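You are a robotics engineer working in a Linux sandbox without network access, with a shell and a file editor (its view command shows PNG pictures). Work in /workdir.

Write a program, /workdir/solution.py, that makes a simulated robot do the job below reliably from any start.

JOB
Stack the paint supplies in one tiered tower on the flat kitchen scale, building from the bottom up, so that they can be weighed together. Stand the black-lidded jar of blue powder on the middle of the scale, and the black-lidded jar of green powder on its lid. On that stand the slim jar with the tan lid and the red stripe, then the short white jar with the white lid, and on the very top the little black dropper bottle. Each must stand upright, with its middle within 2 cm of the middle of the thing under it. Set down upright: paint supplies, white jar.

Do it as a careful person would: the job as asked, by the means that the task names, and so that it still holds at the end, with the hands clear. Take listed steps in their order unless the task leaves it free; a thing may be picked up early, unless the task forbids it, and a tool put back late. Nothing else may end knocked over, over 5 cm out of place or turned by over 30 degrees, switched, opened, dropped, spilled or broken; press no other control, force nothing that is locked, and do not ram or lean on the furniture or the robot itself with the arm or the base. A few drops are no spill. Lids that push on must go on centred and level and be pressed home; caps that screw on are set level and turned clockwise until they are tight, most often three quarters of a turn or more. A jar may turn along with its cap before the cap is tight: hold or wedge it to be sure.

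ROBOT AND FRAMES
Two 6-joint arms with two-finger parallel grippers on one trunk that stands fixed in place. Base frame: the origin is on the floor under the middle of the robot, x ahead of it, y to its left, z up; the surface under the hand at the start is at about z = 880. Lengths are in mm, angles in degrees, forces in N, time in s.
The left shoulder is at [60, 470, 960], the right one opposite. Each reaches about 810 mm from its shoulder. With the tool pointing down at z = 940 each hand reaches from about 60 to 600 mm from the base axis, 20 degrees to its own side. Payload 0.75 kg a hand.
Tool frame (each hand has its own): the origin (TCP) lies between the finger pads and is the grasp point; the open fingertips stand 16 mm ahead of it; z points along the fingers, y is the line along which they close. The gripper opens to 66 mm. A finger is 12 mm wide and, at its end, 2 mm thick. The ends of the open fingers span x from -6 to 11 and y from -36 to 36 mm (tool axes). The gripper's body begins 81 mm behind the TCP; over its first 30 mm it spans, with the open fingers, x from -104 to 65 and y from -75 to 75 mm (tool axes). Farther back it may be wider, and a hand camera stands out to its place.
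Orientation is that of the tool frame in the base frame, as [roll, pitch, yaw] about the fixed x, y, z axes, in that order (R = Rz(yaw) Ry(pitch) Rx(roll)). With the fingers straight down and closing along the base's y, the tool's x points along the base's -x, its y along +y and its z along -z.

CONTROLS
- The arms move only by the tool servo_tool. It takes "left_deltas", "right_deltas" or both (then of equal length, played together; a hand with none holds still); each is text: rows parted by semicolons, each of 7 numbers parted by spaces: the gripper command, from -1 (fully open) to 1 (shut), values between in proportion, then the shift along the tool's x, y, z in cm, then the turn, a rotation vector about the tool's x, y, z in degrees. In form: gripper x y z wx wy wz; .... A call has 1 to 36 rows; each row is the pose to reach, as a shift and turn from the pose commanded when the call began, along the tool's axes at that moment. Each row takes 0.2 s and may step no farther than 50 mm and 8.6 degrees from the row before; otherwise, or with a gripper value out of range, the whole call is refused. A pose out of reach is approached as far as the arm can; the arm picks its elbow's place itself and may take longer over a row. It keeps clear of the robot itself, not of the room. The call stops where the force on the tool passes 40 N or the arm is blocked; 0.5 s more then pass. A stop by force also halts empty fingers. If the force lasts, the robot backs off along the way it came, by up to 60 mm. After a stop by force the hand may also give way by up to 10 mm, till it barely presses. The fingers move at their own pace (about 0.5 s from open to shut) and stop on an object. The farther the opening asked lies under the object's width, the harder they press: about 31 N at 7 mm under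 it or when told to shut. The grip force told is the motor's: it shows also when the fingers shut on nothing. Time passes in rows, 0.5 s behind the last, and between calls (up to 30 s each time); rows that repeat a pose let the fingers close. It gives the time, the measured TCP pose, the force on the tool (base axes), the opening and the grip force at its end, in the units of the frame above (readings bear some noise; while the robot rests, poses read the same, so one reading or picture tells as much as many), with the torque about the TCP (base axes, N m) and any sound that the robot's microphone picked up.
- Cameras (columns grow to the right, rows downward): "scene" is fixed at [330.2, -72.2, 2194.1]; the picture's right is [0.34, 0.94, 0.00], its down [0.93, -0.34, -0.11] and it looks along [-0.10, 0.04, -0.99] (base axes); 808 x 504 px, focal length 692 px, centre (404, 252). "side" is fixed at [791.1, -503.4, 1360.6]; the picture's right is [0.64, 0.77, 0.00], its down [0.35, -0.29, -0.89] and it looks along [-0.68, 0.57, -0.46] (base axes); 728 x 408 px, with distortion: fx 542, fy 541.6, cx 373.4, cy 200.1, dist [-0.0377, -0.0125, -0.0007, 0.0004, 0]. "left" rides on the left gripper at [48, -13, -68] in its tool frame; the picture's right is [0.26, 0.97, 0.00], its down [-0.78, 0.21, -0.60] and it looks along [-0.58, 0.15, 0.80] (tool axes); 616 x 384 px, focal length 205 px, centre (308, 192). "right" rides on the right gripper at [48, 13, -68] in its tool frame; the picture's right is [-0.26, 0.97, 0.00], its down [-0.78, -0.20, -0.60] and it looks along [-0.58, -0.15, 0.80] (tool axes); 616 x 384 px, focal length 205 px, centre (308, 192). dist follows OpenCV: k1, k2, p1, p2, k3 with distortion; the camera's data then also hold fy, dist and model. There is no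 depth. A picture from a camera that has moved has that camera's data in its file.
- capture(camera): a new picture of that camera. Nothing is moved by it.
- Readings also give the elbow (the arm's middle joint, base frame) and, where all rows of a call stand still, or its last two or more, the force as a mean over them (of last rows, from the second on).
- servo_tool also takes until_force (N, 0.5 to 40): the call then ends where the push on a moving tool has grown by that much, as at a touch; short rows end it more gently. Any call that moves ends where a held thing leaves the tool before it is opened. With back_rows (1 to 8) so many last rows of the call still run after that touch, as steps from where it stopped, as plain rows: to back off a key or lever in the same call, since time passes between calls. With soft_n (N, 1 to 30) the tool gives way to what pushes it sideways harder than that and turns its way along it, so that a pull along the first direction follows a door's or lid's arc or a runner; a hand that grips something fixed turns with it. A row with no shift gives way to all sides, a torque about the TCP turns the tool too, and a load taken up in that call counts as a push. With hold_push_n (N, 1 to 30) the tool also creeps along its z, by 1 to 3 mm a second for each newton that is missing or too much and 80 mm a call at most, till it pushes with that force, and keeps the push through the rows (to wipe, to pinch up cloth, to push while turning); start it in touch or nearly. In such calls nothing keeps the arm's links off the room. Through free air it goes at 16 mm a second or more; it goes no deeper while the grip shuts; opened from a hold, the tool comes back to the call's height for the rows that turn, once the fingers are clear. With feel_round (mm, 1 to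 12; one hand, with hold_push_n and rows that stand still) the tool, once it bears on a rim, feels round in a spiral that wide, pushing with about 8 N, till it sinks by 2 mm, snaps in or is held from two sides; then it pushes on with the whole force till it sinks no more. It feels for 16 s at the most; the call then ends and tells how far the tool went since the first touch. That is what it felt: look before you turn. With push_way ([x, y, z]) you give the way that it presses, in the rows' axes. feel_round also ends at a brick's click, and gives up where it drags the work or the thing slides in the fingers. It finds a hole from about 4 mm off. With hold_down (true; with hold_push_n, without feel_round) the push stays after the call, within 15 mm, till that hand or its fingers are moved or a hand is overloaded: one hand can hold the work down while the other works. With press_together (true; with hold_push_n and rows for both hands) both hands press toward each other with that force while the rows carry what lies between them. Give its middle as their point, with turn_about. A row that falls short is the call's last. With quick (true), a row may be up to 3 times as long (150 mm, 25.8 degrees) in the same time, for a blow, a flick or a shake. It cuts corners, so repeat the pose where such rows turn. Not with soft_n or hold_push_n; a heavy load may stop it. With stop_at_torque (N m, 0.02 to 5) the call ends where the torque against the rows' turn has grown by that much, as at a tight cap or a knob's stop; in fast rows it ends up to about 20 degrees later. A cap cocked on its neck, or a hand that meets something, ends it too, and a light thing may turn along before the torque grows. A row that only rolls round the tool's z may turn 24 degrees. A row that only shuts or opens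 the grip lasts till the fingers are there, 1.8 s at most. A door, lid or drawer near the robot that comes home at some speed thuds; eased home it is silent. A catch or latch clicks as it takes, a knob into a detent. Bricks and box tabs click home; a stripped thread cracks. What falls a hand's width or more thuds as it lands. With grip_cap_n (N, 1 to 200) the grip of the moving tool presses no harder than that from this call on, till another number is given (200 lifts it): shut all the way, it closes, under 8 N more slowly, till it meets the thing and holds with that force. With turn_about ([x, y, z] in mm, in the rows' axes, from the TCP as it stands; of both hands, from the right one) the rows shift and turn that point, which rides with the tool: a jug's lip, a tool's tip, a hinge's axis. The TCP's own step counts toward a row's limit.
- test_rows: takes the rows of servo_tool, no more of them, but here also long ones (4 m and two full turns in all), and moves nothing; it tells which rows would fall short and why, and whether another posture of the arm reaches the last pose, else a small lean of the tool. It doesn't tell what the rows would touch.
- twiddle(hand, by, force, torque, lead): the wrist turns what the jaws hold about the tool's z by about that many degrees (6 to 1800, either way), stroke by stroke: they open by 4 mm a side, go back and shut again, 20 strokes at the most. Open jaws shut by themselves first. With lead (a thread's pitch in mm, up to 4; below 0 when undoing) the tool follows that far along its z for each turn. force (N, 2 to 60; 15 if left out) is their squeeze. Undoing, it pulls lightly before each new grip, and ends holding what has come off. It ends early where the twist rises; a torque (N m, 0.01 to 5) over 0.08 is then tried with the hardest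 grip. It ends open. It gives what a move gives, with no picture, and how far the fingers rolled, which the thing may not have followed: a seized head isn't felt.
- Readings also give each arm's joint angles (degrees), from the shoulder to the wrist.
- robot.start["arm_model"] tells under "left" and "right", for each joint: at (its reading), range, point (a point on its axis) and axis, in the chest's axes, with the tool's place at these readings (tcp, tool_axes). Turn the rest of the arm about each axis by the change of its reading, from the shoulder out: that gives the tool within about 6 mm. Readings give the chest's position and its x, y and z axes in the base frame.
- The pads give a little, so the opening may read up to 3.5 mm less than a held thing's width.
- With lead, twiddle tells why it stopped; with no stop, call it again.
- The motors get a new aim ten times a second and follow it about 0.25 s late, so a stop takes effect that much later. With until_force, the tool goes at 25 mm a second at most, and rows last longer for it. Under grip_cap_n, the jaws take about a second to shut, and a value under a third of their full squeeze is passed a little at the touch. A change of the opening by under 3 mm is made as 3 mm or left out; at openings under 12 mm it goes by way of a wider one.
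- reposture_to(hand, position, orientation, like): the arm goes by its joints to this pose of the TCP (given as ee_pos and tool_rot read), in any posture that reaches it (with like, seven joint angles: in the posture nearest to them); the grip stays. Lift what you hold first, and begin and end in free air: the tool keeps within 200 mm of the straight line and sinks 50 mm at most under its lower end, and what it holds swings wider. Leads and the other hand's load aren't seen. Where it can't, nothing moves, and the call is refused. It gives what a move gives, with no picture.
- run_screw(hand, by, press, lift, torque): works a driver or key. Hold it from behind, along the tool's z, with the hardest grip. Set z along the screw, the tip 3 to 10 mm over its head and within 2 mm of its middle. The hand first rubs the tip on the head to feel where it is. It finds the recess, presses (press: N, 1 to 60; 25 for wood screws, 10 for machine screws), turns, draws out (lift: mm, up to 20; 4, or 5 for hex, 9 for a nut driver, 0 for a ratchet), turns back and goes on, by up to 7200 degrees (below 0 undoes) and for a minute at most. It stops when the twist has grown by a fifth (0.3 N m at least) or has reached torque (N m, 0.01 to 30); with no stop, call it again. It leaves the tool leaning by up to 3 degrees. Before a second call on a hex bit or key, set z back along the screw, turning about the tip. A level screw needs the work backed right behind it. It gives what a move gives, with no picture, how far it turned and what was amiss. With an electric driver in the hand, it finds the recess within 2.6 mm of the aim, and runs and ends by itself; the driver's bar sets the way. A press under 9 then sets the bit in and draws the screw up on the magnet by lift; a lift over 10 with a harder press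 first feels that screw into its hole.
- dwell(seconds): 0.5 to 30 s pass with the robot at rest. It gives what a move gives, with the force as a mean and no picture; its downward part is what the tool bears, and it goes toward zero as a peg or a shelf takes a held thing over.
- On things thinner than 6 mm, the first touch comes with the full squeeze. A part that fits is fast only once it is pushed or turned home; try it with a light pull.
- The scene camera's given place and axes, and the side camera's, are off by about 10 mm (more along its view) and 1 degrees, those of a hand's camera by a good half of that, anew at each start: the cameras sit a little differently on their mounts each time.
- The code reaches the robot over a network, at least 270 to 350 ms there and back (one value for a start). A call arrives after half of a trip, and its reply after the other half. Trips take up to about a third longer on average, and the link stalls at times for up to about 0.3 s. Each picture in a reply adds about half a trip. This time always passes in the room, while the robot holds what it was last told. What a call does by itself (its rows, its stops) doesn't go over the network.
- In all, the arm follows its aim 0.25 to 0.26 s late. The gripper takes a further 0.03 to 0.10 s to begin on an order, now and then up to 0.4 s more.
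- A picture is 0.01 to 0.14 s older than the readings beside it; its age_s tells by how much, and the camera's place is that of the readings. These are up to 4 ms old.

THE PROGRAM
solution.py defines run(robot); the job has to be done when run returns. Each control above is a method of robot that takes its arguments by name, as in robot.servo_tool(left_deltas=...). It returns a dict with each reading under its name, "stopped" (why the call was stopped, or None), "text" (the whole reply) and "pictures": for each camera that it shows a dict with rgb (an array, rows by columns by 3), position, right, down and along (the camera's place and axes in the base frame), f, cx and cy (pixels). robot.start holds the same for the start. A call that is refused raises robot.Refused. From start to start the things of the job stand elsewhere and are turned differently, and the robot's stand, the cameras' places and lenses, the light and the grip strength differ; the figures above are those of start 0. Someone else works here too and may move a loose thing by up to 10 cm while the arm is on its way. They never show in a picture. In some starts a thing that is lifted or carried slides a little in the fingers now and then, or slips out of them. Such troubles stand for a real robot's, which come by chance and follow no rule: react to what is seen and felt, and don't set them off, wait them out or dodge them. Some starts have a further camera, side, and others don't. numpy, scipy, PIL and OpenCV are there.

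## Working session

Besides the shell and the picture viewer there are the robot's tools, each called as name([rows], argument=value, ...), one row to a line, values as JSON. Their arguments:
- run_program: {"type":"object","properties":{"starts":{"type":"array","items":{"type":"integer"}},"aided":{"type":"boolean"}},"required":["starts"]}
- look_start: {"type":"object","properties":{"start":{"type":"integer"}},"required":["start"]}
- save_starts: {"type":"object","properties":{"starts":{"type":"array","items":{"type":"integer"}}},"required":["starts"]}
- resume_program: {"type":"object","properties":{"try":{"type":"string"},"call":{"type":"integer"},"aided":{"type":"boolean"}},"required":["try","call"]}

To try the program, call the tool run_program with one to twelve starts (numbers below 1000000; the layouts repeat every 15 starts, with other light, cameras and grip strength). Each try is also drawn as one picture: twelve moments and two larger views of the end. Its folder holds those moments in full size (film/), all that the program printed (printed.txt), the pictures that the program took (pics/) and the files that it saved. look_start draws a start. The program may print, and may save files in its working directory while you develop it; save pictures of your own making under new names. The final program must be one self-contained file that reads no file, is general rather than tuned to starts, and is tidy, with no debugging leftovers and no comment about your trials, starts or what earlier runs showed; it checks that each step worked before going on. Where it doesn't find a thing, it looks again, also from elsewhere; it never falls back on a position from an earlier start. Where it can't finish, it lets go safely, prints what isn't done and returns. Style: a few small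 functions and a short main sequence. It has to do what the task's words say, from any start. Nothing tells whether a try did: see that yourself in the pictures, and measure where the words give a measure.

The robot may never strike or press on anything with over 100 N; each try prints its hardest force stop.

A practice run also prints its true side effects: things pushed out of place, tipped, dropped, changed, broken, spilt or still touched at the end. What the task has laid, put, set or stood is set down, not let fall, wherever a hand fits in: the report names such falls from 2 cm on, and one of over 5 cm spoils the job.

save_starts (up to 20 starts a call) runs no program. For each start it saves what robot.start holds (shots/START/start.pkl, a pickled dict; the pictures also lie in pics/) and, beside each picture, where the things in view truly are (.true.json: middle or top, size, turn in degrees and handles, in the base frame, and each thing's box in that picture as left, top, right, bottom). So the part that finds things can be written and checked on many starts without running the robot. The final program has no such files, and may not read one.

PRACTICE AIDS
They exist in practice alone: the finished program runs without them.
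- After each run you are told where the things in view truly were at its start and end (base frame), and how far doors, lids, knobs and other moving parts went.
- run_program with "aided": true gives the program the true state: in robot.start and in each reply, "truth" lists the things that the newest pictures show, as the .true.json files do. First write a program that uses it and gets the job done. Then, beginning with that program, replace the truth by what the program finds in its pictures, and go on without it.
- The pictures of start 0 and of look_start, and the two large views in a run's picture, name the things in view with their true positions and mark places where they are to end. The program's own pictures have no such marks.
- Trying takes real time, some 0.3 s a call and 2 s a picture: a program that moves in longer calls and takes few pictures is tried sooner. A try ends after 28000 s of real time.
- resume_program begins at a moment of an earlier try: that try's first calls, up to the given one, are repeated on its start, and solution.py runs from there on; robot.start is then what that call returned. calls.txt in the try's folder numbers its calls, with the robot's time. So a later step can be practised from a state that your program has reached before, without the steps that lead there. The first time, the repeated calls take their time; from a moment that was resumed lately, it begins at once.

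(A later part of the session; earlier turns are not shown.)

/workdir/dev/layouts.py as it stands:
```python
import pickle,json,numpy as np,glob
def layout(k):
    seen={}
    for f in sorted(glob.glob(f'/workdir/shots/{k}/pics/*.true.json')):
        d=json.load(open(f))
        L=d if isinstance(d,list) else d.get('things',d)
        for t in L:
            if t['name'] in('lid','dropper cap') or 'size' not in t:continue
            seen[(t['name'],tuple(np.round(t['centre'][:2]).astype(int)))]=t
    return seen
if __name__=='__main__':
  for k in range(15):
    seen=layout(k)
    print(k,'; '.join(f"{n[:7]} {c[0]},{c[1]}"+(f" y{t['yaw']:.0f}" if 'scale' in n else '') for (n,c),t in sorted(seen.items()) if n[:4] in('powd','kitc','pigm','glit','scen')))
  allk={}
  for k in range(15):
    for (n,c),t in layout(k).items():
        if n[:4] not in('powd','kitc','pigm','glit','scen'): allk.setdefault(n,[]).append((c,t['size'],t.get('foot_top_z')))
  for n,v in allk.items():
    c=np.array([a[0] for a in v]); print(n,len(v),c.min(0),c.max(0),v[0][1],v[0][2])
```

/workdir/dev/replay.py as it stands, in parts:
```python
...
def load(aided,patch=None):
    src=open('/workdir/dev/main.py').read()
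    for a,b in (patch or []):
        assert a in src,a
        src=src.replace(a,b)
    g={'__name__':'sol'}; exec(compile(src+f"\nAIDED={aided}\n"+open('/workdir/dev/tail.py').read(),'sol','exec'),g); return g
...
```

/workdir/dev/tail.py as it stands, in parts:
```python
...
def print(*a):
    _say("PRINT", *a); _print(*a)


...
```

run_program(starts=[0,14], aided=true)

```text
start 0: the program ran to its end; ended at 270 s after 172 calls; force stops 0; side effects: none; picture: runs/010_start0/film.png
truly, at the start (base frame, mm): powder paint jar middle [292.0, 265.0, 923.0], turned 95.0 degrees; kitchen scale middle [343.0, -24.0, 889.0], turned -105.0 degrees; powder paint jar middle [397.0, -263.0, 923.0], turned -108.0 degrees; lid middle [292.0, 265.0, 962.0], turned 95.0 degrees; pigment jar middle [271.0, -280.0, 921.0], turned 112.0 degrees; lid middle [397.0, -263.0, 962.0], turned -108.0 degrees; glitter jar middle [460.0, 120.0, 897.0], turned -90.0 degrees; lid middle [271.0, -280.0, 962.0], turned 112.0 degrees; scent dropper middle [400.0, 230.0, 902.0], turned -90.0 degrees; lid middle [460.0, 120.0, 913.0], turned -90.0 degrees; kitchen scale tare button middle [246.0, -55.0, 899.0], slid to -0.0 (shut 0.0, open 2.0); dropper cap middle [400.0, 230.0, 928.0], turned -90.0 degrees; gas valve knob middle [610.0, -282.0, 1076.0], turned to 90.0 degrees (shut 0.0, open 180.0); igniter button middle [612.0, -319.0, 1096.0], slid to -0.0 (shut 0.0, open 5.0); gas torch middle [619.0, -312.0, 1109.0], turned -75.0 degrees; jig middle [582.0, -114.0, 889.0], turned -76.0 degrees
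truly, at the end (base frame, mm): powder paint jar middle [344.0, -27.0, 941.0], turned 78.0 degrees; kitchen scale middle [343.0, -24.0, 889.0], turned -105.0 degrees; powder paint jar middle [343.0, -28.0, 1030.0], turned -93.0 degrees; lid middle [344.0, -27.0, 980.0], turned 78.0 degrees; pigment jar middle [341.0, -28.0, 1118.0], turned 127.0 degrees; lid middle [343.0, -28.0, 1069.0], turned -93.0 degrees; glitter jar middle [339.0, -30.0, 1180.0], turned -109.0 degrees; lid middle [341.0, -28.0, 1159.0], turned 127.0 degrees; scent dropper middle [335.0, -25.0, 1223.0], turned -112.0 degrees; lid middle [339.0, -30.0, 1196.0], turned -109.0 degrees; kitchen scale tare button middle [246.0, -55.0, 899.0], slid to -0.0 (shut 0.0, open 2.0); dropper cap middle [335.0, -25.0, 1249.0], turned -112.0 degrees; skirt collar pack middle [535.0, 346.0, 897.0], turned -89.0 degrees; skirt collar pack middle [534.0, 396.0, 897.0], turned -89.0 degrees; bead string middle [536.0, 294.0, 896.0], turned -89.0 degrees; bead string middle [535.0, 285.0, 896.0], turned -89.0 degrees
truly, parts that move: kitchen scale tare button slides from 0 (shut) to 2 (open) mm: -0 at the start, -0 to -0 on the way, -0 at the end; gas valve knob turns from 0 (shut) to 180 (open) degrees: 90 at the start, 90 to 90 on the way, 90 at the end; igniter button slides from 0 (shut) to 5 (open) mm: -0 at the start, -0 to -0 on the way, -0 at the end; forceps ring handle turns from 0 (shut) to 24 (open) degrees: 0 at the start, 0 to 0 on the way, 0 at the end; powder box latch turns from 0 (shut) to 115 (open) degrees: 115 at the start, 115 to 115 on the way, 115 at the end

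start 14: the program ran to its end; ended at 402 s after 242 calls; force stops 2, the hardest at 40 N; side effects: pigment jar tipped; powder jar tipped; powder jar tipped; picture: runs/010_start14/film.png
truly, at the start (base frame, mm): powder paint jar middle [242.0, 108.0, 923.0], turned -144.0 degrees; kitchen scale middle [403.0, -61.0, 889.0], turned 178.0 degrees; powder paint jar middle [416.0, -238.0, 923.0], turned 53.0 degrees; lid middle [242.0, 108.0, 962.0], turned -145.0 degrees; pigment jar middle [262.0, -183.0, 921.0], turned 45.0 degrees; lid middle [416.0, -238.0, 962.0], turned 53.0 degrees; glitter jar middle [460.0, 120.0, 897.0], turned -90.0 degrees; lid middle [262.0, -183.0, 962.0], turned 46.0 degrees; scent dropper middle [400.0, 230.0, 902.0], turned -90.0 degrees; lid middle [460.0, 120.0, 913.0], turned -90.0 degrees; kitchen scale tare button middle [351.0, 27.0, 899.0], slid to -0.0 (shut 0.0, open 2.0); dropper cap middle [400.0, 230.0, 928.0], turned -90.0 degrees; gas valve knob middle [611.0, -282.0, 1076.0], turned to 90.0 degrees (shut 0.0, open 180.0); igniter button middle [612.0, -319.0, 1096.0], slid to -0.0 (shut 0.0, open 5.0); gas torch middle [619.0, -312.0, 1109.0], turned -75.0 degrees; jig middle [582.0, -114.0, 889.0], turned -76.0 degrees
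truly, at the end (base frame, mm): powder paint jar middle [397.0, -31.0, 926.0], turned 175.0 degrees; kitchen scale middle [403.0, -62.0, 889.0], turned 178.0 degrees; powder paint jar middle [392.0, 92.0, 907.0], turned 49.0 degrees; lid middle [400.0, 8.0, 926.0], turned 175.0 degrees; pigment jar middle [480.0, 214.0, 900.0], turned 176.0 degrees; lid middle [361.0, 117.0, 907.0], turned 49.0 degrees; glitter jar middle [469.0, 126.0, 897.0], turned -87.0 degrees; lid middle [483.0, 255.0, 900.0], turned 176.0 degrees; scent dropper middle [460.0, 119.0, 940.0], turned -95.0 degrees; lid middle [469.0, 126.0, 913.0], turned -87.0 degrees; dropper cap middle [460.0, 119.0, 966.0], turned -95.0 degrees; kitchen scale tare button middle [350.0, 25.0, 899.0], slid to -0.0 (shut 0.0, open 2.0); skirt collar pack middle [535.0, 346.0, 897.0], turned -89.0 degrees; skirt collar pack middle [534.0, 396.0, 897.0], turned -89.0 degrees; bead string middle [536.0, 294.0, 896.0], turned -89.0 degrees; bead string middle [535.0, 285.0, 896.0], turned -89.0 degrees
truly, parts that move: kitchen scale tare button slides from 0 (shut) to 2 (open) mm: -0 at the start, -0 to -0 on the way, -0 at the end; gas valve knob turns from 0 (shut) to 180 (open) degrees: 90 at the start, 90 to 90 on the way, 90 at the end; igniter button slides from 0 (shut) to 5 (open) mm: -0 at the start, -0 to -0 on the way, -0 at the end; forceps ring handle turns from 0 (shut) to 24 (open) degrees: 0 at the start, 0 to 0 on the way, 0 at the end; powder box latch turns from 0 (shut) to 115 (open) degrees: 115 at the start, 115 to 115 on the way, 115 at the end
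the left arm was held up
the right arm was held up
the right arm was held up
the right hand did not get to its place
the right hand did not get to its place
```

View /workdir/runs/010_start14/film.png

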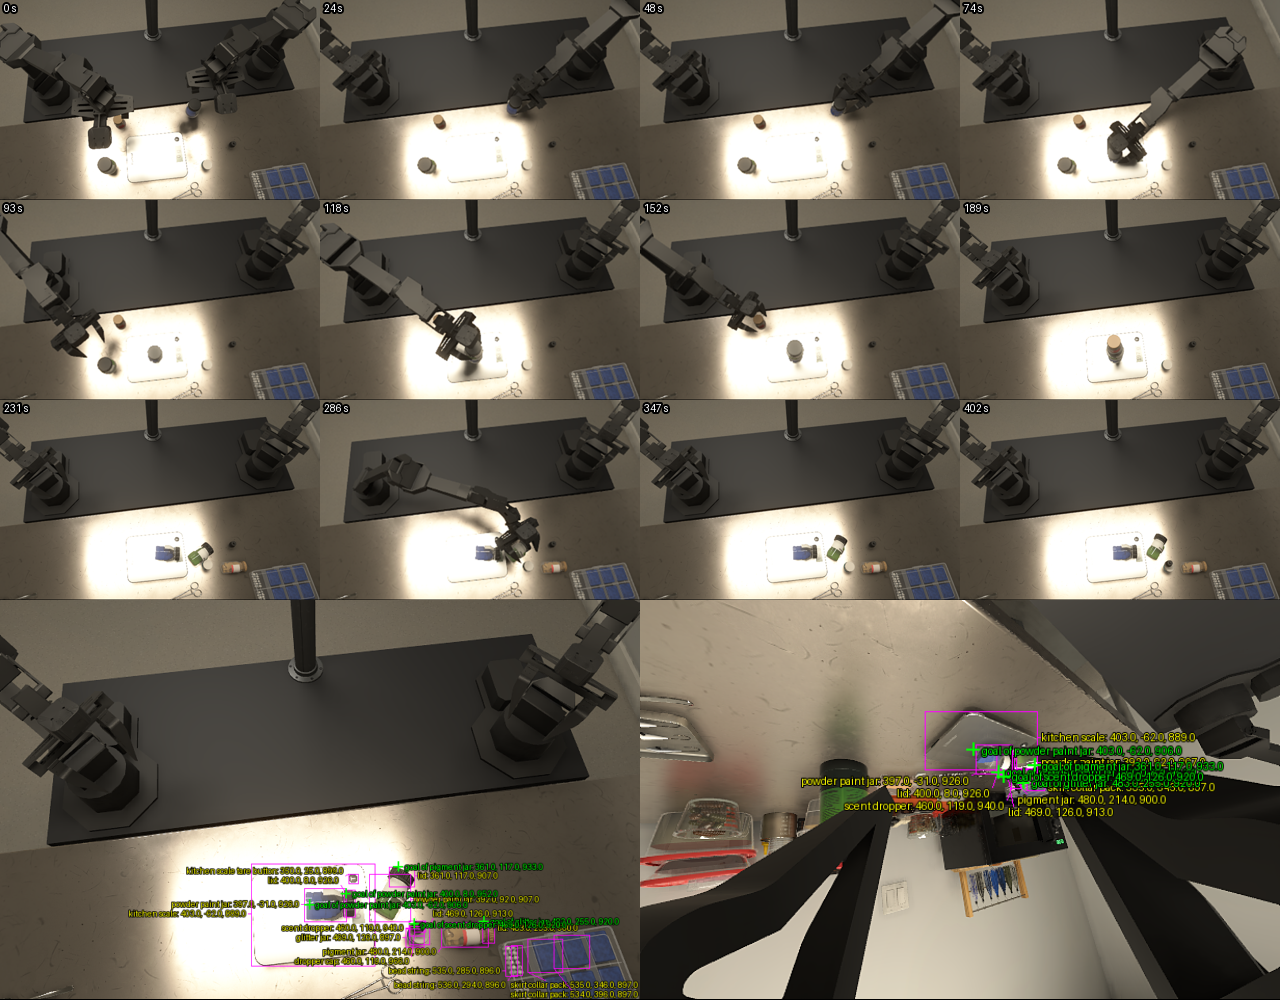

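```bash
cd /workdir && cut -c1-190 runs/010_start0/trace.txt | grep -v "sight" | head -130
```

```text
[5] PLAN blue powder jar left height 44 tilt 50 turn 0 spot [342.8 -25.5 898. ]
[6]   swing left [-0.1  1.2  1.3] [-0.3 -0.1  0.2] q [ 41.5 -44.9 136.7   2.3  48.4   0.2]
[8]   glide [ 20.4   3.7 -51.9] left [ 0.7 -0.1  0.2] [ 0.  -0.1  0. ] q [ 3.2 34.7 -1.2] F [-0.6, 2.1, 8.6]
[10]   glide [ 14.5  -0.6 -34.5] left [-1.  -1.1  1.1] [ 0.1  0.3 -0. ] q [ 3.6 23.7 -2. ] F [0.6, 1.0, 7.9]
[12]   glide [  8.7  -0.9 -21.8] left [-1.   0.3 -0.4] [-0.3  0.  -0.1] q [ 1.3 17.7  0.4] F [0.7, 1.1, 8.9]
[14]   glide [  6.    0.7 -17.9] left [-0.1 -0.5 -0.3] [-0.  -0.1  0.1] q [ 3.5 12.5 -2. ] F [0.4, 0.4, 9.5]
[15]   grip 1 53.4
[16]   glide [ 0.  0. 30.] left [0.8 0.5 1.8] [-0.2 -0.3  0. ] q [ 2.2 20.5 -0.5] F [2.1, -1.9, -11.9]
[17]   hold blue po open=53.4 s=0.55 foot [293.1 266.2 908.6] in [27.7 -0.1 34.6] lean [-0.2 -0. ] err [1.1 1.2 0.6] tilt 0
[18]   glide [-51.3  -0.2 101.1] left [-0.2  1.1 -0.8] [ 0.5  0.4 -0. ] q [ 3.5 48.4 -1.3] F [3.2, -2.0, -10.4]
[19]   hold blue po open=53.4 s=0.62 foot [ 252.9  298.2 1011.7] in [27.4 -0.  35. ] lean [-0.9  1.5] err [1.9 1.2 1.7] tilt 1
[20]   swing left [-3.   0.6  8.2] [-0.8 -0.2 -0.3] q [46.9  2.4 97.8  1.6 41.3  0.3]
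[21]   hold blue po open=53.4 s=0.58 foot [394.8 106.8 997.1] in [27.4 -0.  35. ] lean [ 0.2 -0.7] err [ 2.8  1.8 -3.9] tilt 2
[22]   glide [  88.9 -109.   -81.8] left [ 0.7 -0.1  2.2] [0.  0.2 0.2] q [ 2.5 32.1 -0. ] F [-8.0, 15.7, -1.7]
[23]   hold blue po open=53.4 s=0.57 foot [345.3 -23.3 918.2] in [27.5 -0.  35. ] lean [-0.   0.1] err [2.3 2.7 1.2] tilt 2
[24]   glide [  1.    0.3 -15.2] left [-0.9 -0.3  0.7] [0.1 0.2 0. ] q [ 1.9 29.6  0.8] F [2.1, -3.1, 7.0]
[25]   hold blue po open=53.4 s=0.57 foot [346.  -24.2 902.4] in [27.4 -0.  35. ] lean [0.  0.2] err [2.  2.8 0.4] tilt 2
[26]   glide [ 0.   0.  -2.5] left [-0.9 -0.1 -0.3] [-0.1  0.1 -0. ] q [ 1.9 29.3  0.9] F [2.0, -3.9, 5.9]
[27]   glide [ 0.   0.  -2.5] left [-0.2 -0.3 -0.7] [ 0. -0.  0.] q [ 2.  29.   0.8] F [1.7, -3.2, 6.4]
[28]   glide [ 0.   0.  -2.5] left [-0.7  0.2 -2. ] [-0.   0.4 -0.1] q [ 1.8 28.4  1. ] F [-2.3, 2.8, 4.3]
[29]   hold blue po open=53.4 s=0.55 foot [346.6 -25.6 898.4] in [27.4  0.  35. ] lean [-0.2  0.5] err [1.6 2.4 0.4] tilt 1
[30]   grip -1 66.0
[31]   glide [-79.1   0.8  27.7] left [-0.5 -0.3  6.7] [-0.1 -0.6 -0.2] q [ 0.7 26.7  2.5] F [7.5, -12.7, -2.1]
[33]   swing left [ 3.3 -3.2 -5.5] [1.  1.  0.5] q [ 47.5 -60.6 128.1   3.1  74.9  -1.2]
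[36] PLAN green powder jar right height 44 tilt 55 turn 10 spot [346.4 -25.  987. ]
[37]   swing left [-1.9 -0.2  2.8] [ 0.2 -0.8 -0.1] q [ 23.4 -21.1 120.4  14.5  50.7 -20.6]
[39]   glide [ 19.7   0.5 -47.7] left [ 1.5 -0.3  0. ] [ 0.  -0.1  0. ] q [ 16.   38.7 -22.2] F [2.3, -1.4, 7.1]
[41]   glide [ 14.6  -0.7 -34.5] left [ 0.3  0.3 -0.5] [-0.  -0.2 -0. ] q [ 18.2  31.5 -24.5] F [2.7, -0.5, 7.3]
[43]   glide [  8.6   0.5 -21.9] left [ 0.9  0.  -0.3] [-0.  -0.2  0.1] q [ 20.5  26.8 -26.7] F [2.2, 0.2, 6.9]
[45]   glide [  7.4   0.4 -18.1] left [ 1.2 -0.4 -0.1] [ 0.3 -0.1 -0.2] q [ 23.4  22.8 -30. ] F [1.8, -0.1, 6.6]
[46]   grip 1 54.7
[47]   glide [ 0.  0. 30.] left [ 0.7 -0.2  3.4] [-0.2 -0.2  0. ] q [ 18.7  28.4 -24.9] F [0.9, 0.3, -9.4]
[48]   hold green p open=54.7 s=0.42 foot [ 402.3 -259.4  905.8] in [23.4  0.1 37.3] lean [-2.6 -2.6] err [ 6.3  3.6 -1.2] tilt 0
[49]   glide [-50.8  -0.6 104.2] left [ 1.2 -0.2 -2.9] [ 0.   0.2 -0.1] q [ 14.4  50.4 -20.5] F [0.3, 2.4, -8.9]
[50]   hold green p open=54.7 s=0.41 foot [ 364.6 -293.2 1013.2] in [23.1  0.4 37.1] lean [-3.2 -3.8] err [6.6 4.8 1.2] tilt 0
[51]   swing left [ 1.2 -0.3  0.6] [-0.  -0.  -0.2] q [43.  -2.4 96.9  0.7 56.4  2.4]
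[52]   hold green p open=54.7 s=0.39 foot [ 385.  -159.7 1020.9] in [23.2  0.1 37.1] lean [0.1 0.2] err [4.  1.3 0.9] tilt 4
[53]   glide [ 92.9 104.1 -12.9] left [ 0.4 -1.   2.1] [ 0.  -0.5 -0.1] q [ 0.8 59.1  2.4] F [-10.6, -14.6, -7.9]
[54]   hold green p open=54.7 s=0.36 foot [ 346.9  -24.3 1006.7] in [23.3  0.4 37.2] lean [0.4 0.6] err [2.9 1.7 1.7] tilt 5
[55]   glide [ -0.9  -0.9 -14.7] left [ 0.3 -0.5  4.5] [ 0.3 -0.2 -0.3] q [ 0.8 54.8  2.1] F [9.5, 15.1, 6.5]
[56]   glide [ 0.3 -0.5  4.5] left [-0.   0.1 -0.5] [ 0.1 -0.2  0.1] q [ 0.8 55.7  2.4] F [-1.9, -2.3, -8.2]
[57]   hold green p open=54.7 s=0.33 foot [348.4 -25.  992.4] in [23.4  0.1 37.2] lean [-0.3  0.5] err [3.4 2.  1.4] tilt 5
[58]   glide [ 0.   0.  -2.5] left [ 0.6 -0.6  0.1] [ 0.2  0.2 -0.1] q [ 0.6 54.8  2.6] F [4.6, 6.1, 5.0]
[59]   glide [ 0.   0.  -2.5] left [ 0.1 -0.5 -2.1] [-0.2  0.   0. ] q [ 0.8 54.7  2.6] F [3.0, 6.6, 5.2]
[60]   glide [ 0.   0.  -2.5] left [-0.3  0.3 -0.5] [-0.1  0.1 -0.1] q [ 1.  54.2  2.4] F [3.9, 5.8, 7.0]
[61]   hold green p open=54.7 s=0.36 foot [348.7 -24.2 987.1] in [23.4 -0.2 37.1] lean [-0.6  0.2] err [3.7 1.8 1.1] tilt 4
[62]   grip -1 65.8
[63]   glide [-78.7  -0.2  25.2] left [0.2 0.  1. ] [-0.1 -0.4  0.2] q [ 2.  54.7  1.9] F [8.1, 12.8, 2.2]
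[65]   swing left [ 3.1  4.6 -4.3] [-1.6  1.4  0.1] q [ 46.3 -60.7 129.    1.8  75.5   1.9]
[68] PLAN slim jar right height 46 tilt 50 turn 0 spot [ 346.7  -27.3 1075.9]
[69]   swing left [ 1.  -3.6  0. ] [ 0.6  0.2 -0.7] q [ 42.3 -49.4 138.   -0.4  53.7   4.2]
[71]   glide [ 20.2  -2.9 -53.4] left [ 1.3 -0.1 -0.2] [-0.  -0.  -0.1] q [ 1.3 39.5  2.7] F [-1.1, -0.1, 7.3]
[73]   glide [ 14.7   0.8 -33.8] left [ 0.8 -1.6 -0.7] [-0.  -0.3 -0.2] q [ 0.7 29.6  3.6] F [1.1, -1.8, 8.2]
[75]   glide [  8.4  -1.3 -21.7] left [ 0.2  0.6 -0.9] [ 0.2 -0.3  0.3] q [-0.7 22.7  5.1] F [2.2, -1.6, 8.4]
[77]   glide [  6.9   1.1 -18. ] left [ 0.4 -0.9 -0.6] [-0.1  0.  -0.5] q [ 1.7 16.4  2.2] F [1.0, 0.9, 7.9]
[78]   grip 1 38.0
[79]   glide [ 0.  0. 30.] left [ 1.2 -0.5  0.5] [ 0.1 -0.3 -0.3] q [ 0.5 25.   3.5] F [2.4, 0.9, -11.9]
[80]   hold slim ja open=38.0 s=0.56 foot [ 274.4 -279.   911.4] in [29.9  0.3 34. ] lean [0.4 0.2] err [4.4 1.  1.4] tilt 0
[81]   glide [-51.4  -1.1  99.6] left [ 1.  -0.8 -0.4] [ 0.   0.3 -0.6] q [ 1.7 53.9  2. ] F [3.7, 0.2, -9.1]
[82]   hold slim ja open=38.0 s=0.63 foot [ 235.2 -312.6 1011.6] in [29.9  0.4 34.1] lean [ 0.1 -0.1] err [5.2 0.4 0.6] tilt 0
[83]   swing left [-2.2 -0.6  7.8] [ 0.6 -0.9  0.1] q [42.7 -6.5 88.8  1.5 60.2  2.5]
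[84]   hold slim ja open=38.0 s=0.55 foot [ 384.1 -160.  1103.2] in [30.1  0.8 33.9] lean [1.5 0.5] err [4.1 2.  0.2] tilt 1
[85]   glide [ 90.1 103.6  -5.1] left [ 0.4 -1.   0.2] [ 0.1 -0.3  0.1] q [ 0.5 60.8  2.8] F [-9.2, -14.1, -11.0]
[86]   hold slim ja open=38.0 s=0.54 foot [ 346.8  -26.6 1097.5] in [30.   0.4 34. ] lean [-0.4  0.1] err [ 5.8  2.4 -0.5] tilt 1
[87]   glide [ -1.2  -0.8 -16.6] left [-1.2 -0.3  5.4] [ 0.2 -0.2 -0.2] q [ 1.3 56.9  2.2] F [9.0, 16.7, 8.3]
[88]   glide [-1.2 -0.3  5.4] left [0.  0.6 3.1] [-0.3 -0.5 -0. ] q [ 1.8 57.7  2.1] F [0.2, 0.8, -9.9]
[89]   glide [0.  0.6 3.1] left [-0.7  1.  -1.2] [ 0.1  0.2 -0. ] q [ 1.3 57.5  2.2] F [1.6, 1.0, -7.0]
[90]   glide [-0.7  1.  -1.2] left [ 1.2 -0.7 -0.3] [ 0.1 -0.3 -0.1] q [ 1.3 58.   2.3] F [9.1, 13.0, 4.0]
[91]   hold slim ja open=38.0 s=0.53 foot [ 345.8  -28.1 1081. ] in [30.   0.4 34.1] lean [0.1 0.2] err [ 4.8  1.9 -1. ] tilt 0
[92]   glide [ 0.   0.  -2.5] left [ 0.2 -0.5 -0.6] [ 0.1  0.2 -0.1] q [ 1.3 57.3  2.3] F [7.7, 13.9, 6.9]
[93]   glide [ 0.   0.  -2.5] left [-0.1  0.   0.8] [-0.  -0.1 -0. ] q [ 1.3 56.8  2.3] F [9.2, 13.7, 7.3]
[94]   glide [ 0.   0.  -2.5] left [-0.2 -0.1 -2.4] [-0.   0.4  0. ] q [ 1.3 56.2  2.3] F [9.3, 14.7, 10.2]
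[95]   hold slim ja open=38.0 s=0.51 foot [ 345.9  -27.2 1075.5] in [30.5  0.6 33.8] lean [ 0.1 -0.1] err [ 4.9  1.8 -1.5] tilt 1
[96]   grip -1 66.0
[97]   glide [-78.6   0.1  25.6] left [ 1.9  0.2 -2.5] [-0.1  0.1 -0.1] q [ 1.4 58.   2.1] F [8.3, 12.1, 5.4]
[99]   swing left [ 2.3  4.2 -5.1] [-1.3  1.4  0. ] q [ 46.8 -60.1 128.3   1.3  76.    2.4]
[102] PLAN white jar left height 26 tilt 40 turn 0 spot [ 346.1  -27.2 1161.9]
[103]   swing left [0.9 6.6 7. ] [-0.4 -0.5  0.5] q [ 40.9  -2.1 111.7   2.3  21.   -0. ]
[105]   glide [ 18.5   6.1 -48.6] left [-0.4 -0.2  0.2] [ 0.1  0.1 -0.1] q [ 3.3 11.4 -1. ] F [0.7, -2.7, 7.7]
[107]   glide [ 13.7  -0.3 -34.3] left [-0.7  0.8 -0.8] [0.2 0.1 0.2] q [ 6.2  6.1 -4. ] F [-10.6, 8.0, 1.4]
[109]   glide [  8.2   1.1 -23.1] left [-0.1  0.7  0. ] [-0.2  0.2  0.2] q [0.5 2.4 1.5] F [-9.7, 7.6, 4.0]
[111]   glide [  7.4   0.7 -18. ] left [-0.4 -1.2  0.6] [ 0.  -0.1 -0.1] q [-0.1  0.4  2.3] F [-10.4, 8.3, 3.1]
[112]   grip 1 32.4
[113]   glide [ 0.  0. 30.] left [ 1.4 -2.1 10.9] [ 0.  -1.2 -0.2] q [ 3.3  5.3 -1. ] F [-1.2, -0.7, -11.0]
[114]   hold white j open=32.4 s=0.54 foot [463.5 127.6 900.5] in [20.7  0.1 15.5] lean [ 1. -1.] err [2.5 4.6 0.5] tilt 0
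[115]   glide [-51.7  -2.7 109.7] left [ 0.8 -0.8 -0.8] [-0.3  0.  -0.3] q [ 1.7 21.2  0.4] F [2.0, 0.3, -10.4]
[116]   hold white j open=32.4 s=0.51 foot [ 422.8  160.  1011.2] in [20.3  0.2 16.4] lean [ 0.1 -0.1] err [3.8 4.  0.2] tilt 1
[117]   swing left [ 2.1 -2.9 -8.2] [ 0.8  0.5 -0.3] q [48.  -1.9 73.   2.4 57.8 -0. ]
[118]   hold white j open=32.4 s=0.50 foot [ 386.   104.4 1205.6] in [20.4  0.6 16.4] lean [-0.9  0.7] err [6.  3.4 0.6] tilt 2
[119]   glide [  94.7 -100.   -21.5] left [-1.8  0.4  4.8] [-0.2 -0.2  0.1] q [ 3.  61.3 -0.7] F [-11.4, 20.2, -18.1]
[120]   glide [-1.8  0.4  4.8] left [-1.  -0.1  1. ] [ 0.4 -0.1  0.1] q [ 3.6 61.9 -0.7] F [-5.2, 6.9, -13.2]
[121]   hold white j open=32.4 s=0.53 foot [ 345.8  -27.5 1182.7] in [20.9  0.5 16.6] lean [ 1.7 -1.8] err [ 4.8  3.5 -0.3] tilt 1
[122]   glide [ -1.1   0.3 -15.7] left [-3.2 -0.6  4.3] [-0.2 -0.2 -0. ] q [ 2.9 53.2 -0.7] F [11.7, -19.5, 14.3]
[123]   glide [-3.2 -0.6  4.3] left [-0.1  0.3  3.7] [-0.1 -0.3 -0. ] q [ 2.8 53.2 -0.5] F [11.8, -19.2, 11.0]
[124]   glide [-0.1  0.3  3.7] left [ 0.7  0.4 -0.5] [-0.1 -0.1  0. ] q [ 2.9 53.7 -0.6] F [-6.2, 9.8, -12.6]
[125]   hold white j open=32.4 s=0.55 foot [ 345.1  -26.1 1168.3] in [21.   0.6 16.3] lean [ 0.1 -1. ] err [5.1 3.9 0.3] tilt 1
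[126]   glide [ 0.   0.  -2.5] left [-0.8 -0.3 -0.8] [-0.1 -0.  -0.1] q [ 2.8 53.7 -0.4] F [10.8, -17.9, 12.0]
[127]   glide [ 0.   0.  -2.5] left [-0.3 -0.2  0.8] [-0. -0.  0.] q [ 2.8 53.  -0.5] F [11.7, -19.0, 11.9]
[128]   glide [ 0.   0.  -2.5] left [-0.7  0.  -1.9] [-0.   0.2  0. ] q [ 2.9 52.5 -0.5] F [11.7, -19.9, 12.9]
[129]   hold white j open=32.2 s=0.45 foot [ 346.1  -26.2 1162.1] in [22.   1.  16.4] lean [ 3.3 -6.6] err [ 6.1  4.8 -0.9] tilt 0
[130]   grip -1 66.0
[131]   glide [-84.9   0.5  27.8] left [ 2.1  0.3 -2.8] [-0.   0.1  0.1] q [ 3.5 41.1 -0.7] F [8.1, -13.3, 11.2]
[133]   swing left [ 1.  -2.8 -5.2] [ 1.2  1.5 -0.3] q [ 48.3 -60.2 128.1   2.   74.1   0.1]
[136] PLAN dropper bottle left height 26 tilt 35 turn 0 spot [ 345.5  -28.  1198.8]
[137]   swing left [-1.8 -2.   5.3] [-0.8 -0.9 -0.3] q [ 33.8 -26.1 136.6   2.6  15.6  -0.6]
[139]   glide [ 21.8  -2.4 -50.3] left [-1.3  1.7  0.1] [0.1 0.5 0.3] q [ 0.9 -0.1  1.3] F [1.3, -1.1, 9.3]
[141]   glide [ 13.4   1.7 -35.3] left [-0.4 -2.3 -0.8] [ 0.3  0.  -0.2] q [ 0.8 -7.8  1.4] F [1.4, -2.2, 8.0]
[143]   glide [  9.1  -1.8 -22.8] left [-1.  -2.8 -0.5] [-0.6  0.1 -0.4] q [  6.6 -13.4  -4.6] F [-7.9, 7.8, 3.4]
[144]   glide [-1.  -2.8 -0.5] left [0.2 0.9 1.3] [ 0.1 -0.1 -0.1] q [  4.8 -13.4  -2.2] F [9.7, -6.9, -5.2]
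[145]   glide [0.2 0.9 1.3] left [ 0.6 -0.8  2.1] [-0.  -0.5 -0.1] q [  4.  -13.   -1.8] F [-1.5, 0.2, -11.1]
[146]   glide [ 0.6 -0.8  2.1] left [-1.3 -0.2 -1.2] [-0.1  0.4 -0.1] q [  4.3 -13.7  -2.1] F [10.8, -6.0, -5.3]
[148]   glide [  6.8   0.1 -19.7] left [-0.   0.3 -2.1] [-0.2  0.4  0.1] q [  3.7 -17.6  -1.7] F [-10.4, 5.4, 4.5]
[149]   glide [-0.   0.3 -2.1] left [-0.   0.1  0.6] [ 0.2 -0.  -0.3] q [  4.2 -17.4  -1.6] F [-8.6, 6.9, 0.9]
[150]   grip 1 19.6
[151]   glide [ 0.  0. 30.] left [-0.  -0.   3.6] [ 0.2 -0.3  0.2] q [  2.4 -10.    0.2] F [-1.5, -1.0, -11.9]
[152]   hold dropper open=19.6 s=0.77 foot [403.6 233.1 907.2] in [18.5  0.9 15.1] lean [ 0.3 -0.6] err [4.6 3.1 0.2] tilt 1
[153]   glide [-50.9   0.3 104.7] left [ 1.   2.7 -0.9] [0.4 0.1 0.6] q [ 5.  14.8 -2.7] F [3.2, -0.5, -10.9]
[154]   hold dropper open=19.6 s=0.73 foot [ 361.   259.5 1013.4] in [17.5  1.1 16.5] lean [-3.   1.4] err [ 7.   2.5 -0.6] tilt 0
[155]   swing left [1.2 1.4 0.2] [ 0.3  0.  -0. ] q [48.3 -0.3 66.4  3.5 61.8 -0. ]
[156]   hold dropper open=19.6 s=0.83 foot [ 384.9   97.1 1234.1] in [17.4  1.2 16.8] lean [-1.2  1.2] err [7.9 1.1 0.1] tilt 3
[157]   glide [ 89.5 -96.3 -12.8] left [-0.8 -1.   2.9] [-0.1 -0.1  0. ] q [ 4.  69.6 -0.4] F [-11.4, 21.2, -19.0]
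[158]   hold dropper open=19.6 s=0.72 foot [ 346.1  -28.  1218.6] in [17.5  1.3 16.4] lean [ 0.1 -0.6] err [7.1 1.  0.6] tilt 5
[159]   glide [ -0.3  -0.6 -14.6] left [-4.2 -0.6  3.5] [ 0.1 -0.5 -0.2] q [ 4.1 64.7 -0.2] F [13.6, -22.7, 18.6]
[160]   glide [-4.2 -0.6  3.5] left [-1.   0.1  3. ] [ 0.1 -0.4  0.1] q [ 4.5 64.  -0.5] F [13.6, -21.9, 18.2]
[161]   glide [-1.   0.1  3. ] left [-0.2  0.2 -3.9] [-0.1  0.9  0. ] q [ 4.1 63.1 -0.5] F [13.3, -21.0, 14.4]
[162]   glide [-0.2  0.2 -3.9] left [ 2.2  1.  -1.5] [ 0.1 -0.   0.1] q [ 4.3 64.1 -0.4] F [-6.5, 8.6, -10.1]
[163]   hold dropper open=19.6 s=0.75 foot [ 342.4  -25.8 1205.6] in [17.7  1.4 16.1] lean [ 0.6 -0.7] err [7.4 1.2 0.6] tilt 5
[164]   glide [ 0.   0.  -2.5] left [-0.7 -2.4 -0.1] [-0.4 -0.2 -0.6] q [ 3.7 64.3 -0.1] F [10.3, -15.4, 15.4]
[165]   glide [ 0.   0.  -2.5] left [-0.9  0.2  0.3] [0.  0.2 0. ] q [ 3.7 63.2 -0.1] F [12.8, -20.4, 18.0]
[166]   glide [ 0.   0.  -2.5] left [ 0.9  0.  -2.3] [-0.   0.3 -0.1] q [ 3.6 62.4 -0. ] F [12.2, -18.9, 18.4]
```

```bash
cd /workdir && cut -c1-190 runs/010_start14/trace.txt | grep -v "sight" | sed -n '1,32p;70,110p'; ls runs/010_start14/film
```

```text
[5] PLAN blue powder jar left height 44 tilt 45 turn 0 spot [408.2 -60.6 897.9]
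[6]   swing left [-1.   1.9  3. ] [-0.6 -0.3  0.1] q [ 62.8 -24.8 128.1  -0.2  33.4  -1.6]
[8]   glide [ 20.1  -2.3 -46.8] left [ 0.3 -0.4  1. ] [-0.1  0.1 -0.2] q [-3.8 21.8  3. ] F [2.1, -1.0, 7.6]
[10]   glide [ 14.1  -0.2 -33.2] left [-0.  -0.6  0.6] [-0.1 -0.1  0.1] q [-4.9 14.4  3.9] F [-0.4, -2.6, 7.6]
[12]   glide [  9.2  -0.1 -22.1] left [-0.5 -0.7  0.1] [-0.1 -0.1  0.1] q [-7.2  9.5  6.2] F [0.3, -3.5, 8.5]
[14]   glide [  6.3  -0.2 -18.1] left [-1.   0.5 -0.2] [0.  0.2 0.2] q [-10.2   5.1   9.2] F [-1.3, -2.5, 6.6]
[15]   grip 1 53.7
[16]   glide [ 0.  0. 30.] left [ 1.3 -0.1  3.9] [-0.3 -0.7  0.1] q [-5.3 11.7  4.3] F [-1.3, 0.3, -11.4]
[17]   hold blue po open=53.7 s=0.53 foot [244.5 108.6 907.3] in [30.2  0.5 31.7] lean [-0.3  0.4] err [3.5 0.6 1.3] tilt 1
[18] stopped stopped in row 10 (left hand): the held thing left the tool; the comma
[18] PRINT the left arm was held up
[19]   grip -1 66.0
[20]   glide [-71.   -0.2 120.5] left [-0.2  0.1  1.6] [-0.1 -0.1 -0. ] q [-3.  57.3  1.9] F [-0.5, -2.0, -9.6]
[21]   swing left [ 0.9 -0.6 -1.8] [ 1.   0.5 -0. ] q [ 50.5 -57.9 127.8  -2.1  74.4   1.4]
[24] PLAN blue powder jar left height 44 tilt 45 turn 0 spot [406.  -63.4 898. ]
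[25]   swing left [-0.5  3.   3.1] [-0.9  0.2  0.3] q [ 63.1 -28.5 129.6  -3.2  35.9   1.5]
[27]   glide [ 19.2   1.6 -51.6] left [-0.7 -1.4 -0.7] [ 0.1  0.2 -0.3] q [-3.  22.6  2. ] F [-1.1, -1.5, 7.9]
[29]   glide [ 13.1  -1.2 -35.3] left [ 0.1 -0.8 -0.3] [-0.4 -0.2  0.2] q [-4.8 14.8  3.2] F [1.2, -0.2, 6.1]
[31]   glide [  9.5  -0.1 -22.2] left [-0.9 -1.1 -0.3] [ 0.1  0.  -0.4] q [-7.5  9.1  6.7] F [1.6, -1.9, 7.1]
[33]   glide [  6.3  -0.5 -18.4] left [-0.3 -1.4 -0.5] [-0.3  0.  -0.1] q [-15.3   4.9  14.1] F [-0.4, -3.1, 6.7]
[34]   grip 1 53.8
[35]   glide [ 0.  0. 30.] left [ 0.9 -1.1  4.4] [-0.1 -0.8 -0.4] q [-5.9 11.9  4.4] F [-0.7, 0.6, -12.3]
[36]   hold blue po open=53.8 s=0.50 foot [244.2 128.9 907.1] in [29.5 -0.1 32.2] lean [-0.5  0.7] err [ 2.2 -0.1  1.1] tilt 1
[37]   glide [-51.1  -0.1 103.3] left [0.5 1.7 0.4] [-0.1  0.2  0.4] q [-2.6 35.6  1.2] F [-0.4, -0.7, -10.2]
[38]   hold blue po open=53.9 s=0.49 foot [ 217.4  172.7 1010.7] in [29.5 -0.1 32.2] lean [-0.7  1.5] err [2.4 0.7 0.7] tilt 0
[39]   swing left [-4.3 -0.2  1.2] [-0.1 -0.1 -0.4] q [68.4 13.3 85.7 -1.2 38.9 -0.6]
[40]   hold blue po open=53.3 s=0.47 foot [ 268.6  -44.2 1004. ] in [30.7  0.  31.3] lean [ 0.  -0.3] err [2.6 1.8 2. ] tilt 2
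[41]   glide [ 89.4 105.9 -83.6] left [-0.6  0.9  0.2] [0.1 0.2 0.1] q [-0.4 33.  -1.3] F [-12.2, 17.7, -2.6]
[42]   hold blue po open=53.3 s=0.49 foot [405.2 -65.8 920.5] in [30.7 -0.  31.3] lean [-0.1  0.4] err [1.2 0.2 1.5] tilt 1
[43]   glide [ -1.4   1.1 -17.4] left [-0.2 -1.9  0. ] [-0.5 -0.1 -0.3] q [-1.7 31.  -0.1] F [3.6, -4.0, 6.8]
[44]   glide [-0.2 -1.9  0. ] left [0.5 0.4 2.9] [ 0.  -0.1  0. ] q [-0.7 30.4 -0.9] F [8.8, -14.8, 1.5]
[45]   glide [0.5 0.4 2.9] left [0.4 0.7 0.3] [-0.  -0.4  0.2] q [-0.6 31.4 -1. ] F [-6.7, 10.4, -6.4]
[94]   glide [ 21.2  -3.8 -53.5] left [ 1.4 -1.4 -1.8] [-0.1  0.1 -0.3] q [ 0.5 31.  -2.1] F [-1.0, 1.4, 8.0]
[96]   glide [ 15.3  -0.9 -36.2] left [ 0.9  0.2 -0.2] [-0.1 -0.  -0.1] q [ 0.8 21.7 -2.4] F [-1.0, 1.2, 7.4]
[98]   glide [  9.    0.7 -21.9] left [ 0.8 -1.5  0.3] [-0.2 -0.1  0.1] q [-0.6 15.9 -0.6] F [0.3, 0.4, 8.5]
[99]   glide [ 0.8 -1.5  0.3] left [-1.1 -0.2  0.2] [ 0.2  0.4 -0.1] q [-1.  15.1 -0.8] F [-7.9, -9.3, -1.4]
[101]   glide [  5.7   0.2 -18.5] left [1.2 0.3 0.2] [-0.2  0.1  0.2] q [-0.3 10.9 -1.1] F [0.3, 1.7, 9.2]
[102]   grip 1 38.3
[103]   glide [ 0.  0. 30.] left [ 0.7 -0.6  3.4] [-0.1 -0.8  0.1] q [ 0.1 19.  -1.6] F [0.8, 1.1, -13.4]
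[104]   hold slim ja open=38.3 s=0.54 foot [ 261.9 -184.4  907. ] in [28.6 -0.3 35.7] lean [0.6 1.4] err [ 0.9 -1.4  1. ] tilt 1
[105]   glide [-50.3  -0.2 103.4] left [ 0.7 -0.2  0.2] [-0.1  0.4  0. ] q [ 1.3 43.5 -2.9] F [0.8, 4.0, -10.4]
[106]   hold slim ja open=38.3 s=0.60 foot [ 233.9 -225.  1010.9] in [28.5 -0.1 35.8] lean [-0.2 -0.1] err [-0.1 -0.   0.9] tilt 0
[107]   swing left [0.9 0.4 0.3] [ 0.1 -0.2  0.1] q [62.8 -6.8 88.4  1.5 57.8 -3.1]
[108]   hold slim ja open=38.3 s=0.54 foot [ 266.1  -68.5 1110.7] in [28.7 -0.3 35.7] lean [0.1 0.4] err [ 0.1  0.5 -0.3] tilt 0
[109]   glide [  90.9 -101.4  -13.1] left [ 0.1 -1.7  1.3] [-0.1 -0.1  0.1] q [ 1.5 58.  -2.7] F [-12.6, -13.5, -12.0]
[110]   hold slim ja open=38.3 s=0.52 foot [ 402.6  -64.3 1096.7] in [28.7 -0.1 35.7] lean [ 0.2 -0.1] err [ 0.6 -1.3  0.7] tilt 0
[111]   glide [ -0.8  -0.6 -15.9] left [-1.7 -0.3  4.1] [ 0.3 -0.2 -0.1] q [ 1.  54.4 -3. ] F [12.7, 15.5, 9.8]
[112]   glide [-1.7 -0.3  4.1] left [-0.2 -1.2  3.4] [-0.  -0.7 -0.2] q [ 1.5 55.1 -3.2] F [0.2, 0.4, -9.2]
[113]   glide [-0.2 -1.2  3.4] left [-0.9 -0.   3. ] [ 0.  -0.1  0. ] q [ 1.3 54.3 -3. ] F [13.5, 16.7, 7.9]
[114]   glide [-0.9 -0.   3. ] left [ 0.3 -0.3 -0.1] [-0.3 -0.2  0.1] q [ 1.6 55.  -3. ] F [-0.4, 1.0, -10.3]
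[115]   hold slim ja open=38.3 s=0.55 foot [ 402.8  -65.3 1081.4] in [28.8 -0.1 35.6] lean [0.4 0. ] err [-0.2 -1.3  0.4] tilt 0
[116]   glide [ 0.   0.  -2.5] left [ 0.3 -0.9 -0.4] [-0.1  0.2 -0.1] q [ 1.8 54.2 -3.1] F [12.6, 15.0, 6.3]
[117]   glide [ 0.   0.  -2.5] left [-0.1  0.3 -0. ] [ 0.1 -0.1  0.1] q [ 1.6 53.9 -3. ] F [13.9, 15.6, 8.7]
[118]   glide [ 0.   0.  -2.5] left [ 0.2  0.1 -2.5] [-0.   0.3 -0.1] q [ 1.8 53.4 -3.2] F [13.0, 14.6, 11.0]
[119]   hold slim ja open=38.3 s=0.54 foot [ 402.2  -65.9 1076.8] in [29.9  0.5 35.1] lean [ 0.8 -0.1] err [-0.8 -1.9 -0.2] tilt 1
[120]   grip -1 66.0
[121]   glide [-78.9  -0.5  28.2] left [ 0.5  1.5 -4.9] [0.2 0.5 0.3] q [ 0.2 54.6 -2.2] F [11.5, 11.8, 6.0]
[123]   swing left [ 3.6  1.7 -3.2] [-1.1  0.7 -0.4] q [ 48.1 -59.5 128.2   1.7  73.4  -3.4]
[126] PLAN white jar right height 31 tilt 35 turn -30 spot [ 402.5  -66.1 1162.1]
[127]   swing left [ 4.7 -4.5  7.9] [ 0.2 -0.5 -0.2] q [ 67.7  40.2  49.9 -41.2  52.2  53.5]
[129]   glide [ 23.8  -5.9 -47.1] left [ 1.2 -2.  -3.5] [-0.2  0.4 -0.4] q [-44.   46.5  57.1] F [-3.5, -6.5, 3.9]
[131]   glide [ 14.2  -1.2 -36. ] left [ 2.3 -0.6  1.5] [ 0.1 -0.1 -0. ] q [-45.7  44.   59.6] F [-12.3, -26.0, 0.6]
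[132]   glide [ 2.3 -0.6  1.5] left [0.1 0.4 0.6] [ 0.  -0.1 -0.1] q [-45.2  44.1  58.9] F [-12.6, -26.2, -1.9]
[134]   glide [  8.    1.2 -21.4] left [-1.1 -2.6 -4.7] [-0.4  0.5 -0.3] q [-46.   42.7  59.7] F [-5.0, -8.1, 3.7]
[135]   glide [-1.1 -2.6 -4.7] left [-1.2  1.2 -0.7] [ 1.   0.4 -0.2] q [-46.9  43.   59.6] F [11.9, 25.8, 5.3]
[136]   glide [-1.2  1.2 -0.7] left [-0.3  1.7 -1.2] [ 0.4  0.2 -0.4] q [-46.4  42.4  59.7] F [13.5, 27.6, 4.7]
[137]   glide [-0.3  1.7 -1.2] left [ 0.6  0.6 -1.6] [-0.8 -0.4  0.7] q [-45.4  43.4  60.3] F [-10.8, -27.0, 3.5]
[139]   glide [  7.5   1.1 -19.8] left [ -3.1  -1.1 -18.5] [-0.   1.7 -0.8] q [-47.   41.6  59.5] F [-8.4, -19.6, 11.6]
[140]   glide [ -3.1  -1.1 -18.5] left [ -2.3  -1.1 -17.4] [ 1.   1.7 -1.3] q [-47.3  41.7  58.8] F [11.3, 23.6, 25.6]
[141]   glide [ -2.3  -1.1 -17.4] left [ -1.5  -0.  -17.1] [ 1.1  1.6 -1. ] q [-47.6  41.9  59.1] F [6.4, 13.9, 31.9]
[142] stopped stopped in row 4 (right hand): the force on the tool passed its limit 
[142] PRINT the right arm was held up
[143]   grip -1 66.0
00_0s.png
01_24s.png
02_48s.png
03_74s.png
04_93s.png
05_118s.png
06_152s.png
07_189s.png
08_231s.png
09_286s.png
10_347s.png
11_402s.png
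```

```bash
cd /workdir && python - <<'E'
import pickle,numpy as np,cv2
L=pickle.load(open('runs/010_start14/log.pkl','rb'))
print(L[18][2]['text'][:900])
print(L[142][2]['text'][:700])
ims=[L[i][2]['pictures']['right']['rgb'] for i in (128,133,138)]
f=cv2.imread('runs/010_start14/film/09_286s.png')[...,::-1]
print(f.shape)
f=cv2.resize(f,(616,384))
m=np.vstack([np.hstack(ims[:2]),np.hstack([ims[2],f])])
cv2.imwrite('dev/m1.png',m[...,::-1])
E
python dev/plantest.py 2>&1 | tail -32
```

```text
t: 27.3
left_ee_pos: [226.4, 143.4, 1027.9]
left_tool_rot: [177.9, 44.1, 115.5]
left_wrist_force: [-1.2, -2.4, 2.0]
left_moment: [0.36, 0.09, 0.01]
left_opening: 0.0
left_grasp_force: 25.8
left_joint angles: [64.0, -22.3, 0.0, 129.5, -3.6, 28.7, 2.7]
left_elbow: [34.2, 523.0, 1260.0]
right_ee_pos: [176.8, -339.1, 1106.6]
right_tool_rot: [179.7, 35.2, -132.0]
right_wrist_force: [-1.9, 1.3, -2.5]
right_moment: [0.11, -0.25, -0.04]
right_opening: 66.0
right_grasp_force: 0.1
right_joint angles: [47.7, -57.9, 0.0, 128.4, 0.5, 74.3, -0.4]
right_elbow: [-89.9, -635.1, 1169.9]
left joints allow a turn about the tool's z of: [180.0, -170.0]
chest position: [0.2, 0.1, 960.1]
chest axes: [[1.0, 0.0, 0.0], [0.0, 1.0, 0.0], [0.0, 0.0, 1.0]]
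stopped in row 10 (left hand): the held thing left the tool; the commanded pose is now the measured one
t: 218.5
left_ee_pos: [175.6, 344.7, 1110.7]
left_tool_rot: [178.2, 36.4, 131.2]
left_wrist_force: [0.3, 0.1, 0.3]
left_moment: [0.0, -0.03, -0.01]
left_opening: 66.0
left_grasp_force: 0.2
left_joint angles: [50.6, -59.4, 0.0, 128.4, -2.9, 74.7, 2.2]
left_elbow: [-85.0, 646.1, 1163.9]
right_ee_pos: [460.9, 121.2, 927.7]
right_tool_rot: [-179.5, 55.3, -151.8]
right_wrist_force: [-3.8, -11.4, -1.3]
right_moment: [0.32, 0.07, 0.18]
right_opening: 66.0
right_grasp_force: 0.0
right_joint angles: [63.6, 54.3, 0.0, 44.3, -46.2, 42.0, 59.9]
right_elbow: [184.0, -221.0, 1086.9]
right joints allow a turn about the tool's z of: [110.0, -230.0]
chest position: [0.2, 0.1, 960.1]
chest axes: [[1.0, 0.0, 0
(400, 640, 3)
0 l h44 a45 t0 | r h44 a55 t10 | r h46 a50 t0 | l h26 a40 t0 | l h26 a35 t0 {'dip': 0.0, 'step': 23.7, 'turn': 1.5, 'err': 0.0, 'j46': 32.3, 'gap': 13.8}
1 l h44 a45 t0 | r h79 a55 t-10 | r h46 a45 t0 | l h26 a40 t0 | l h26 a35 t0 {'dip': 0.0, 'step': 23.5, 'turn': 2.1, 'err': 0.0, 'j46': 25.7, 'gap': 10.9}
2 l h44 a45 t0 | r h44 a55 t0 | r h46 a40 t0 | l h26 a45 t0 | l h26 a40 t0 {'dip': 0.0, 'step': 22.9, 'turn': 2.1, 'err': 0.0, 'j46': 0.1, 'gap': 12.0}
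3 l h44 a50 t0 | r h79 a50 t0 | r h46 a40 t0 | l h26 a45 t0 | l h26 a40 t0 {'dip': 0.0, 'step': 22.9, 'turn': 2.1, 'err': 0.0, 'j46': 0.1, 'gap': 16.2}
4 l h44 a50 t0 | r h44 a50 t0 | r h46 a50 t0 | l h26 a35 t0 | l h43 a25 t0 {'dip': 0.0, 'step': 25.6, 'turn': 2.9, 'err': 0.0, 'j46': 0.1, 'gap': 10.3}
5 l h44 a50 t0 | r h79 a60 t0 | r h46 a50 t0 | l h26 a40 t0 | l h26 a35 t0 {'dip': 0.0, 'step': 23.3, 'turn': 1.7, 'err': 0.0, 'j46': 0.1, 'gap': 13.8}
6 l h44 a45 t0 | r h44 a55 t10 | r h46 a45 t0 | l h26 a40 t0 | l h26 a35 t0 {'dip': 0.0, 'step': 24.2, 'turn': 1.7, 'err': 0.0, 'j46': 25.9, 'gap': 13.8}
7 l h44 a50 t0 | r h79 a55 t0 | r h46 a45 t0 | l h26 a35 t-10 | l h43 a25 t0 {'dip': 0.0, 'step': 25.3, 'turn': 2.0, 'err': 0.3, 'j46': 104.3, 'gap': 10.5}
8 l h44 a45 t0 | r h44 a45 t0 | r h46 a50 t0 | l h26 a40 t0 | l h26 a35 t0 {'dip': 0.0, 'step': 23.4, 'turn': 1.9, 'err': 0.0, 'j46': 0.1, 'gap': 13.8}
9 l h44 a50 t0 | r h44 a55 t0 | r h46 a50 t0 | l h26 a35 t0 | l h43 a25 t0 {'dip': 0.0, 'step': 25.2, 'turn': 1.8, 'err': 0.0, 'j46': 0.1, 'gap': 10.3}
10 l h44 a45 t0 | r h44 a45 t40 | r h46 a45 t0 | l h26 a50 t0 | l h26 a40 t0 {'dip': 14.1, 'step': 22.8, 'turn': 3.0, 'err': 0.0, 'j46': 97.8, 'gap': 15.8}
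11 l h44 a45 t0 | r h44 a55 t-10 | r h46 a40 t0 | l h26 a45 t0 | l h26 a40 t0 {'dip': 0.0, 'step': 22.9, 'turn': 3.1, 'err': 0.0, 'j46': 26.2, 'gap': 16.2}
12 l h44 a45 t0 | r h79 a50 t20 | r h46 a40 t0 | l h26 a40 t-10 | l h26 a35 t0 {'dip': 0.0, 'step': 23.7, 'turn': 2.9, 'err': 0.4, 'j46': 97.5, 'gap': 14.6}
13 l h44 a45 t0 | r h79 a60 t0 | r h46 a50 t0 | l h26 a40 t0 | l h26 a35 t0 {'dip': 0.0, 'step': 23.5, 'turn': 1.7, 'err': 0.0, 'j46': 0.1, 'gap': 13.8}
14 l h44 a50 t0 | r h44 a50 t0 | r h46 a50 t0 | l h26 a35 t0 | l h43 a20 t0 {'dip': 0.0, 'step': 26.0, 'turn': 2.1, 'err': 0.0, 'j46': 0.2, 'gap': 10.3}
```

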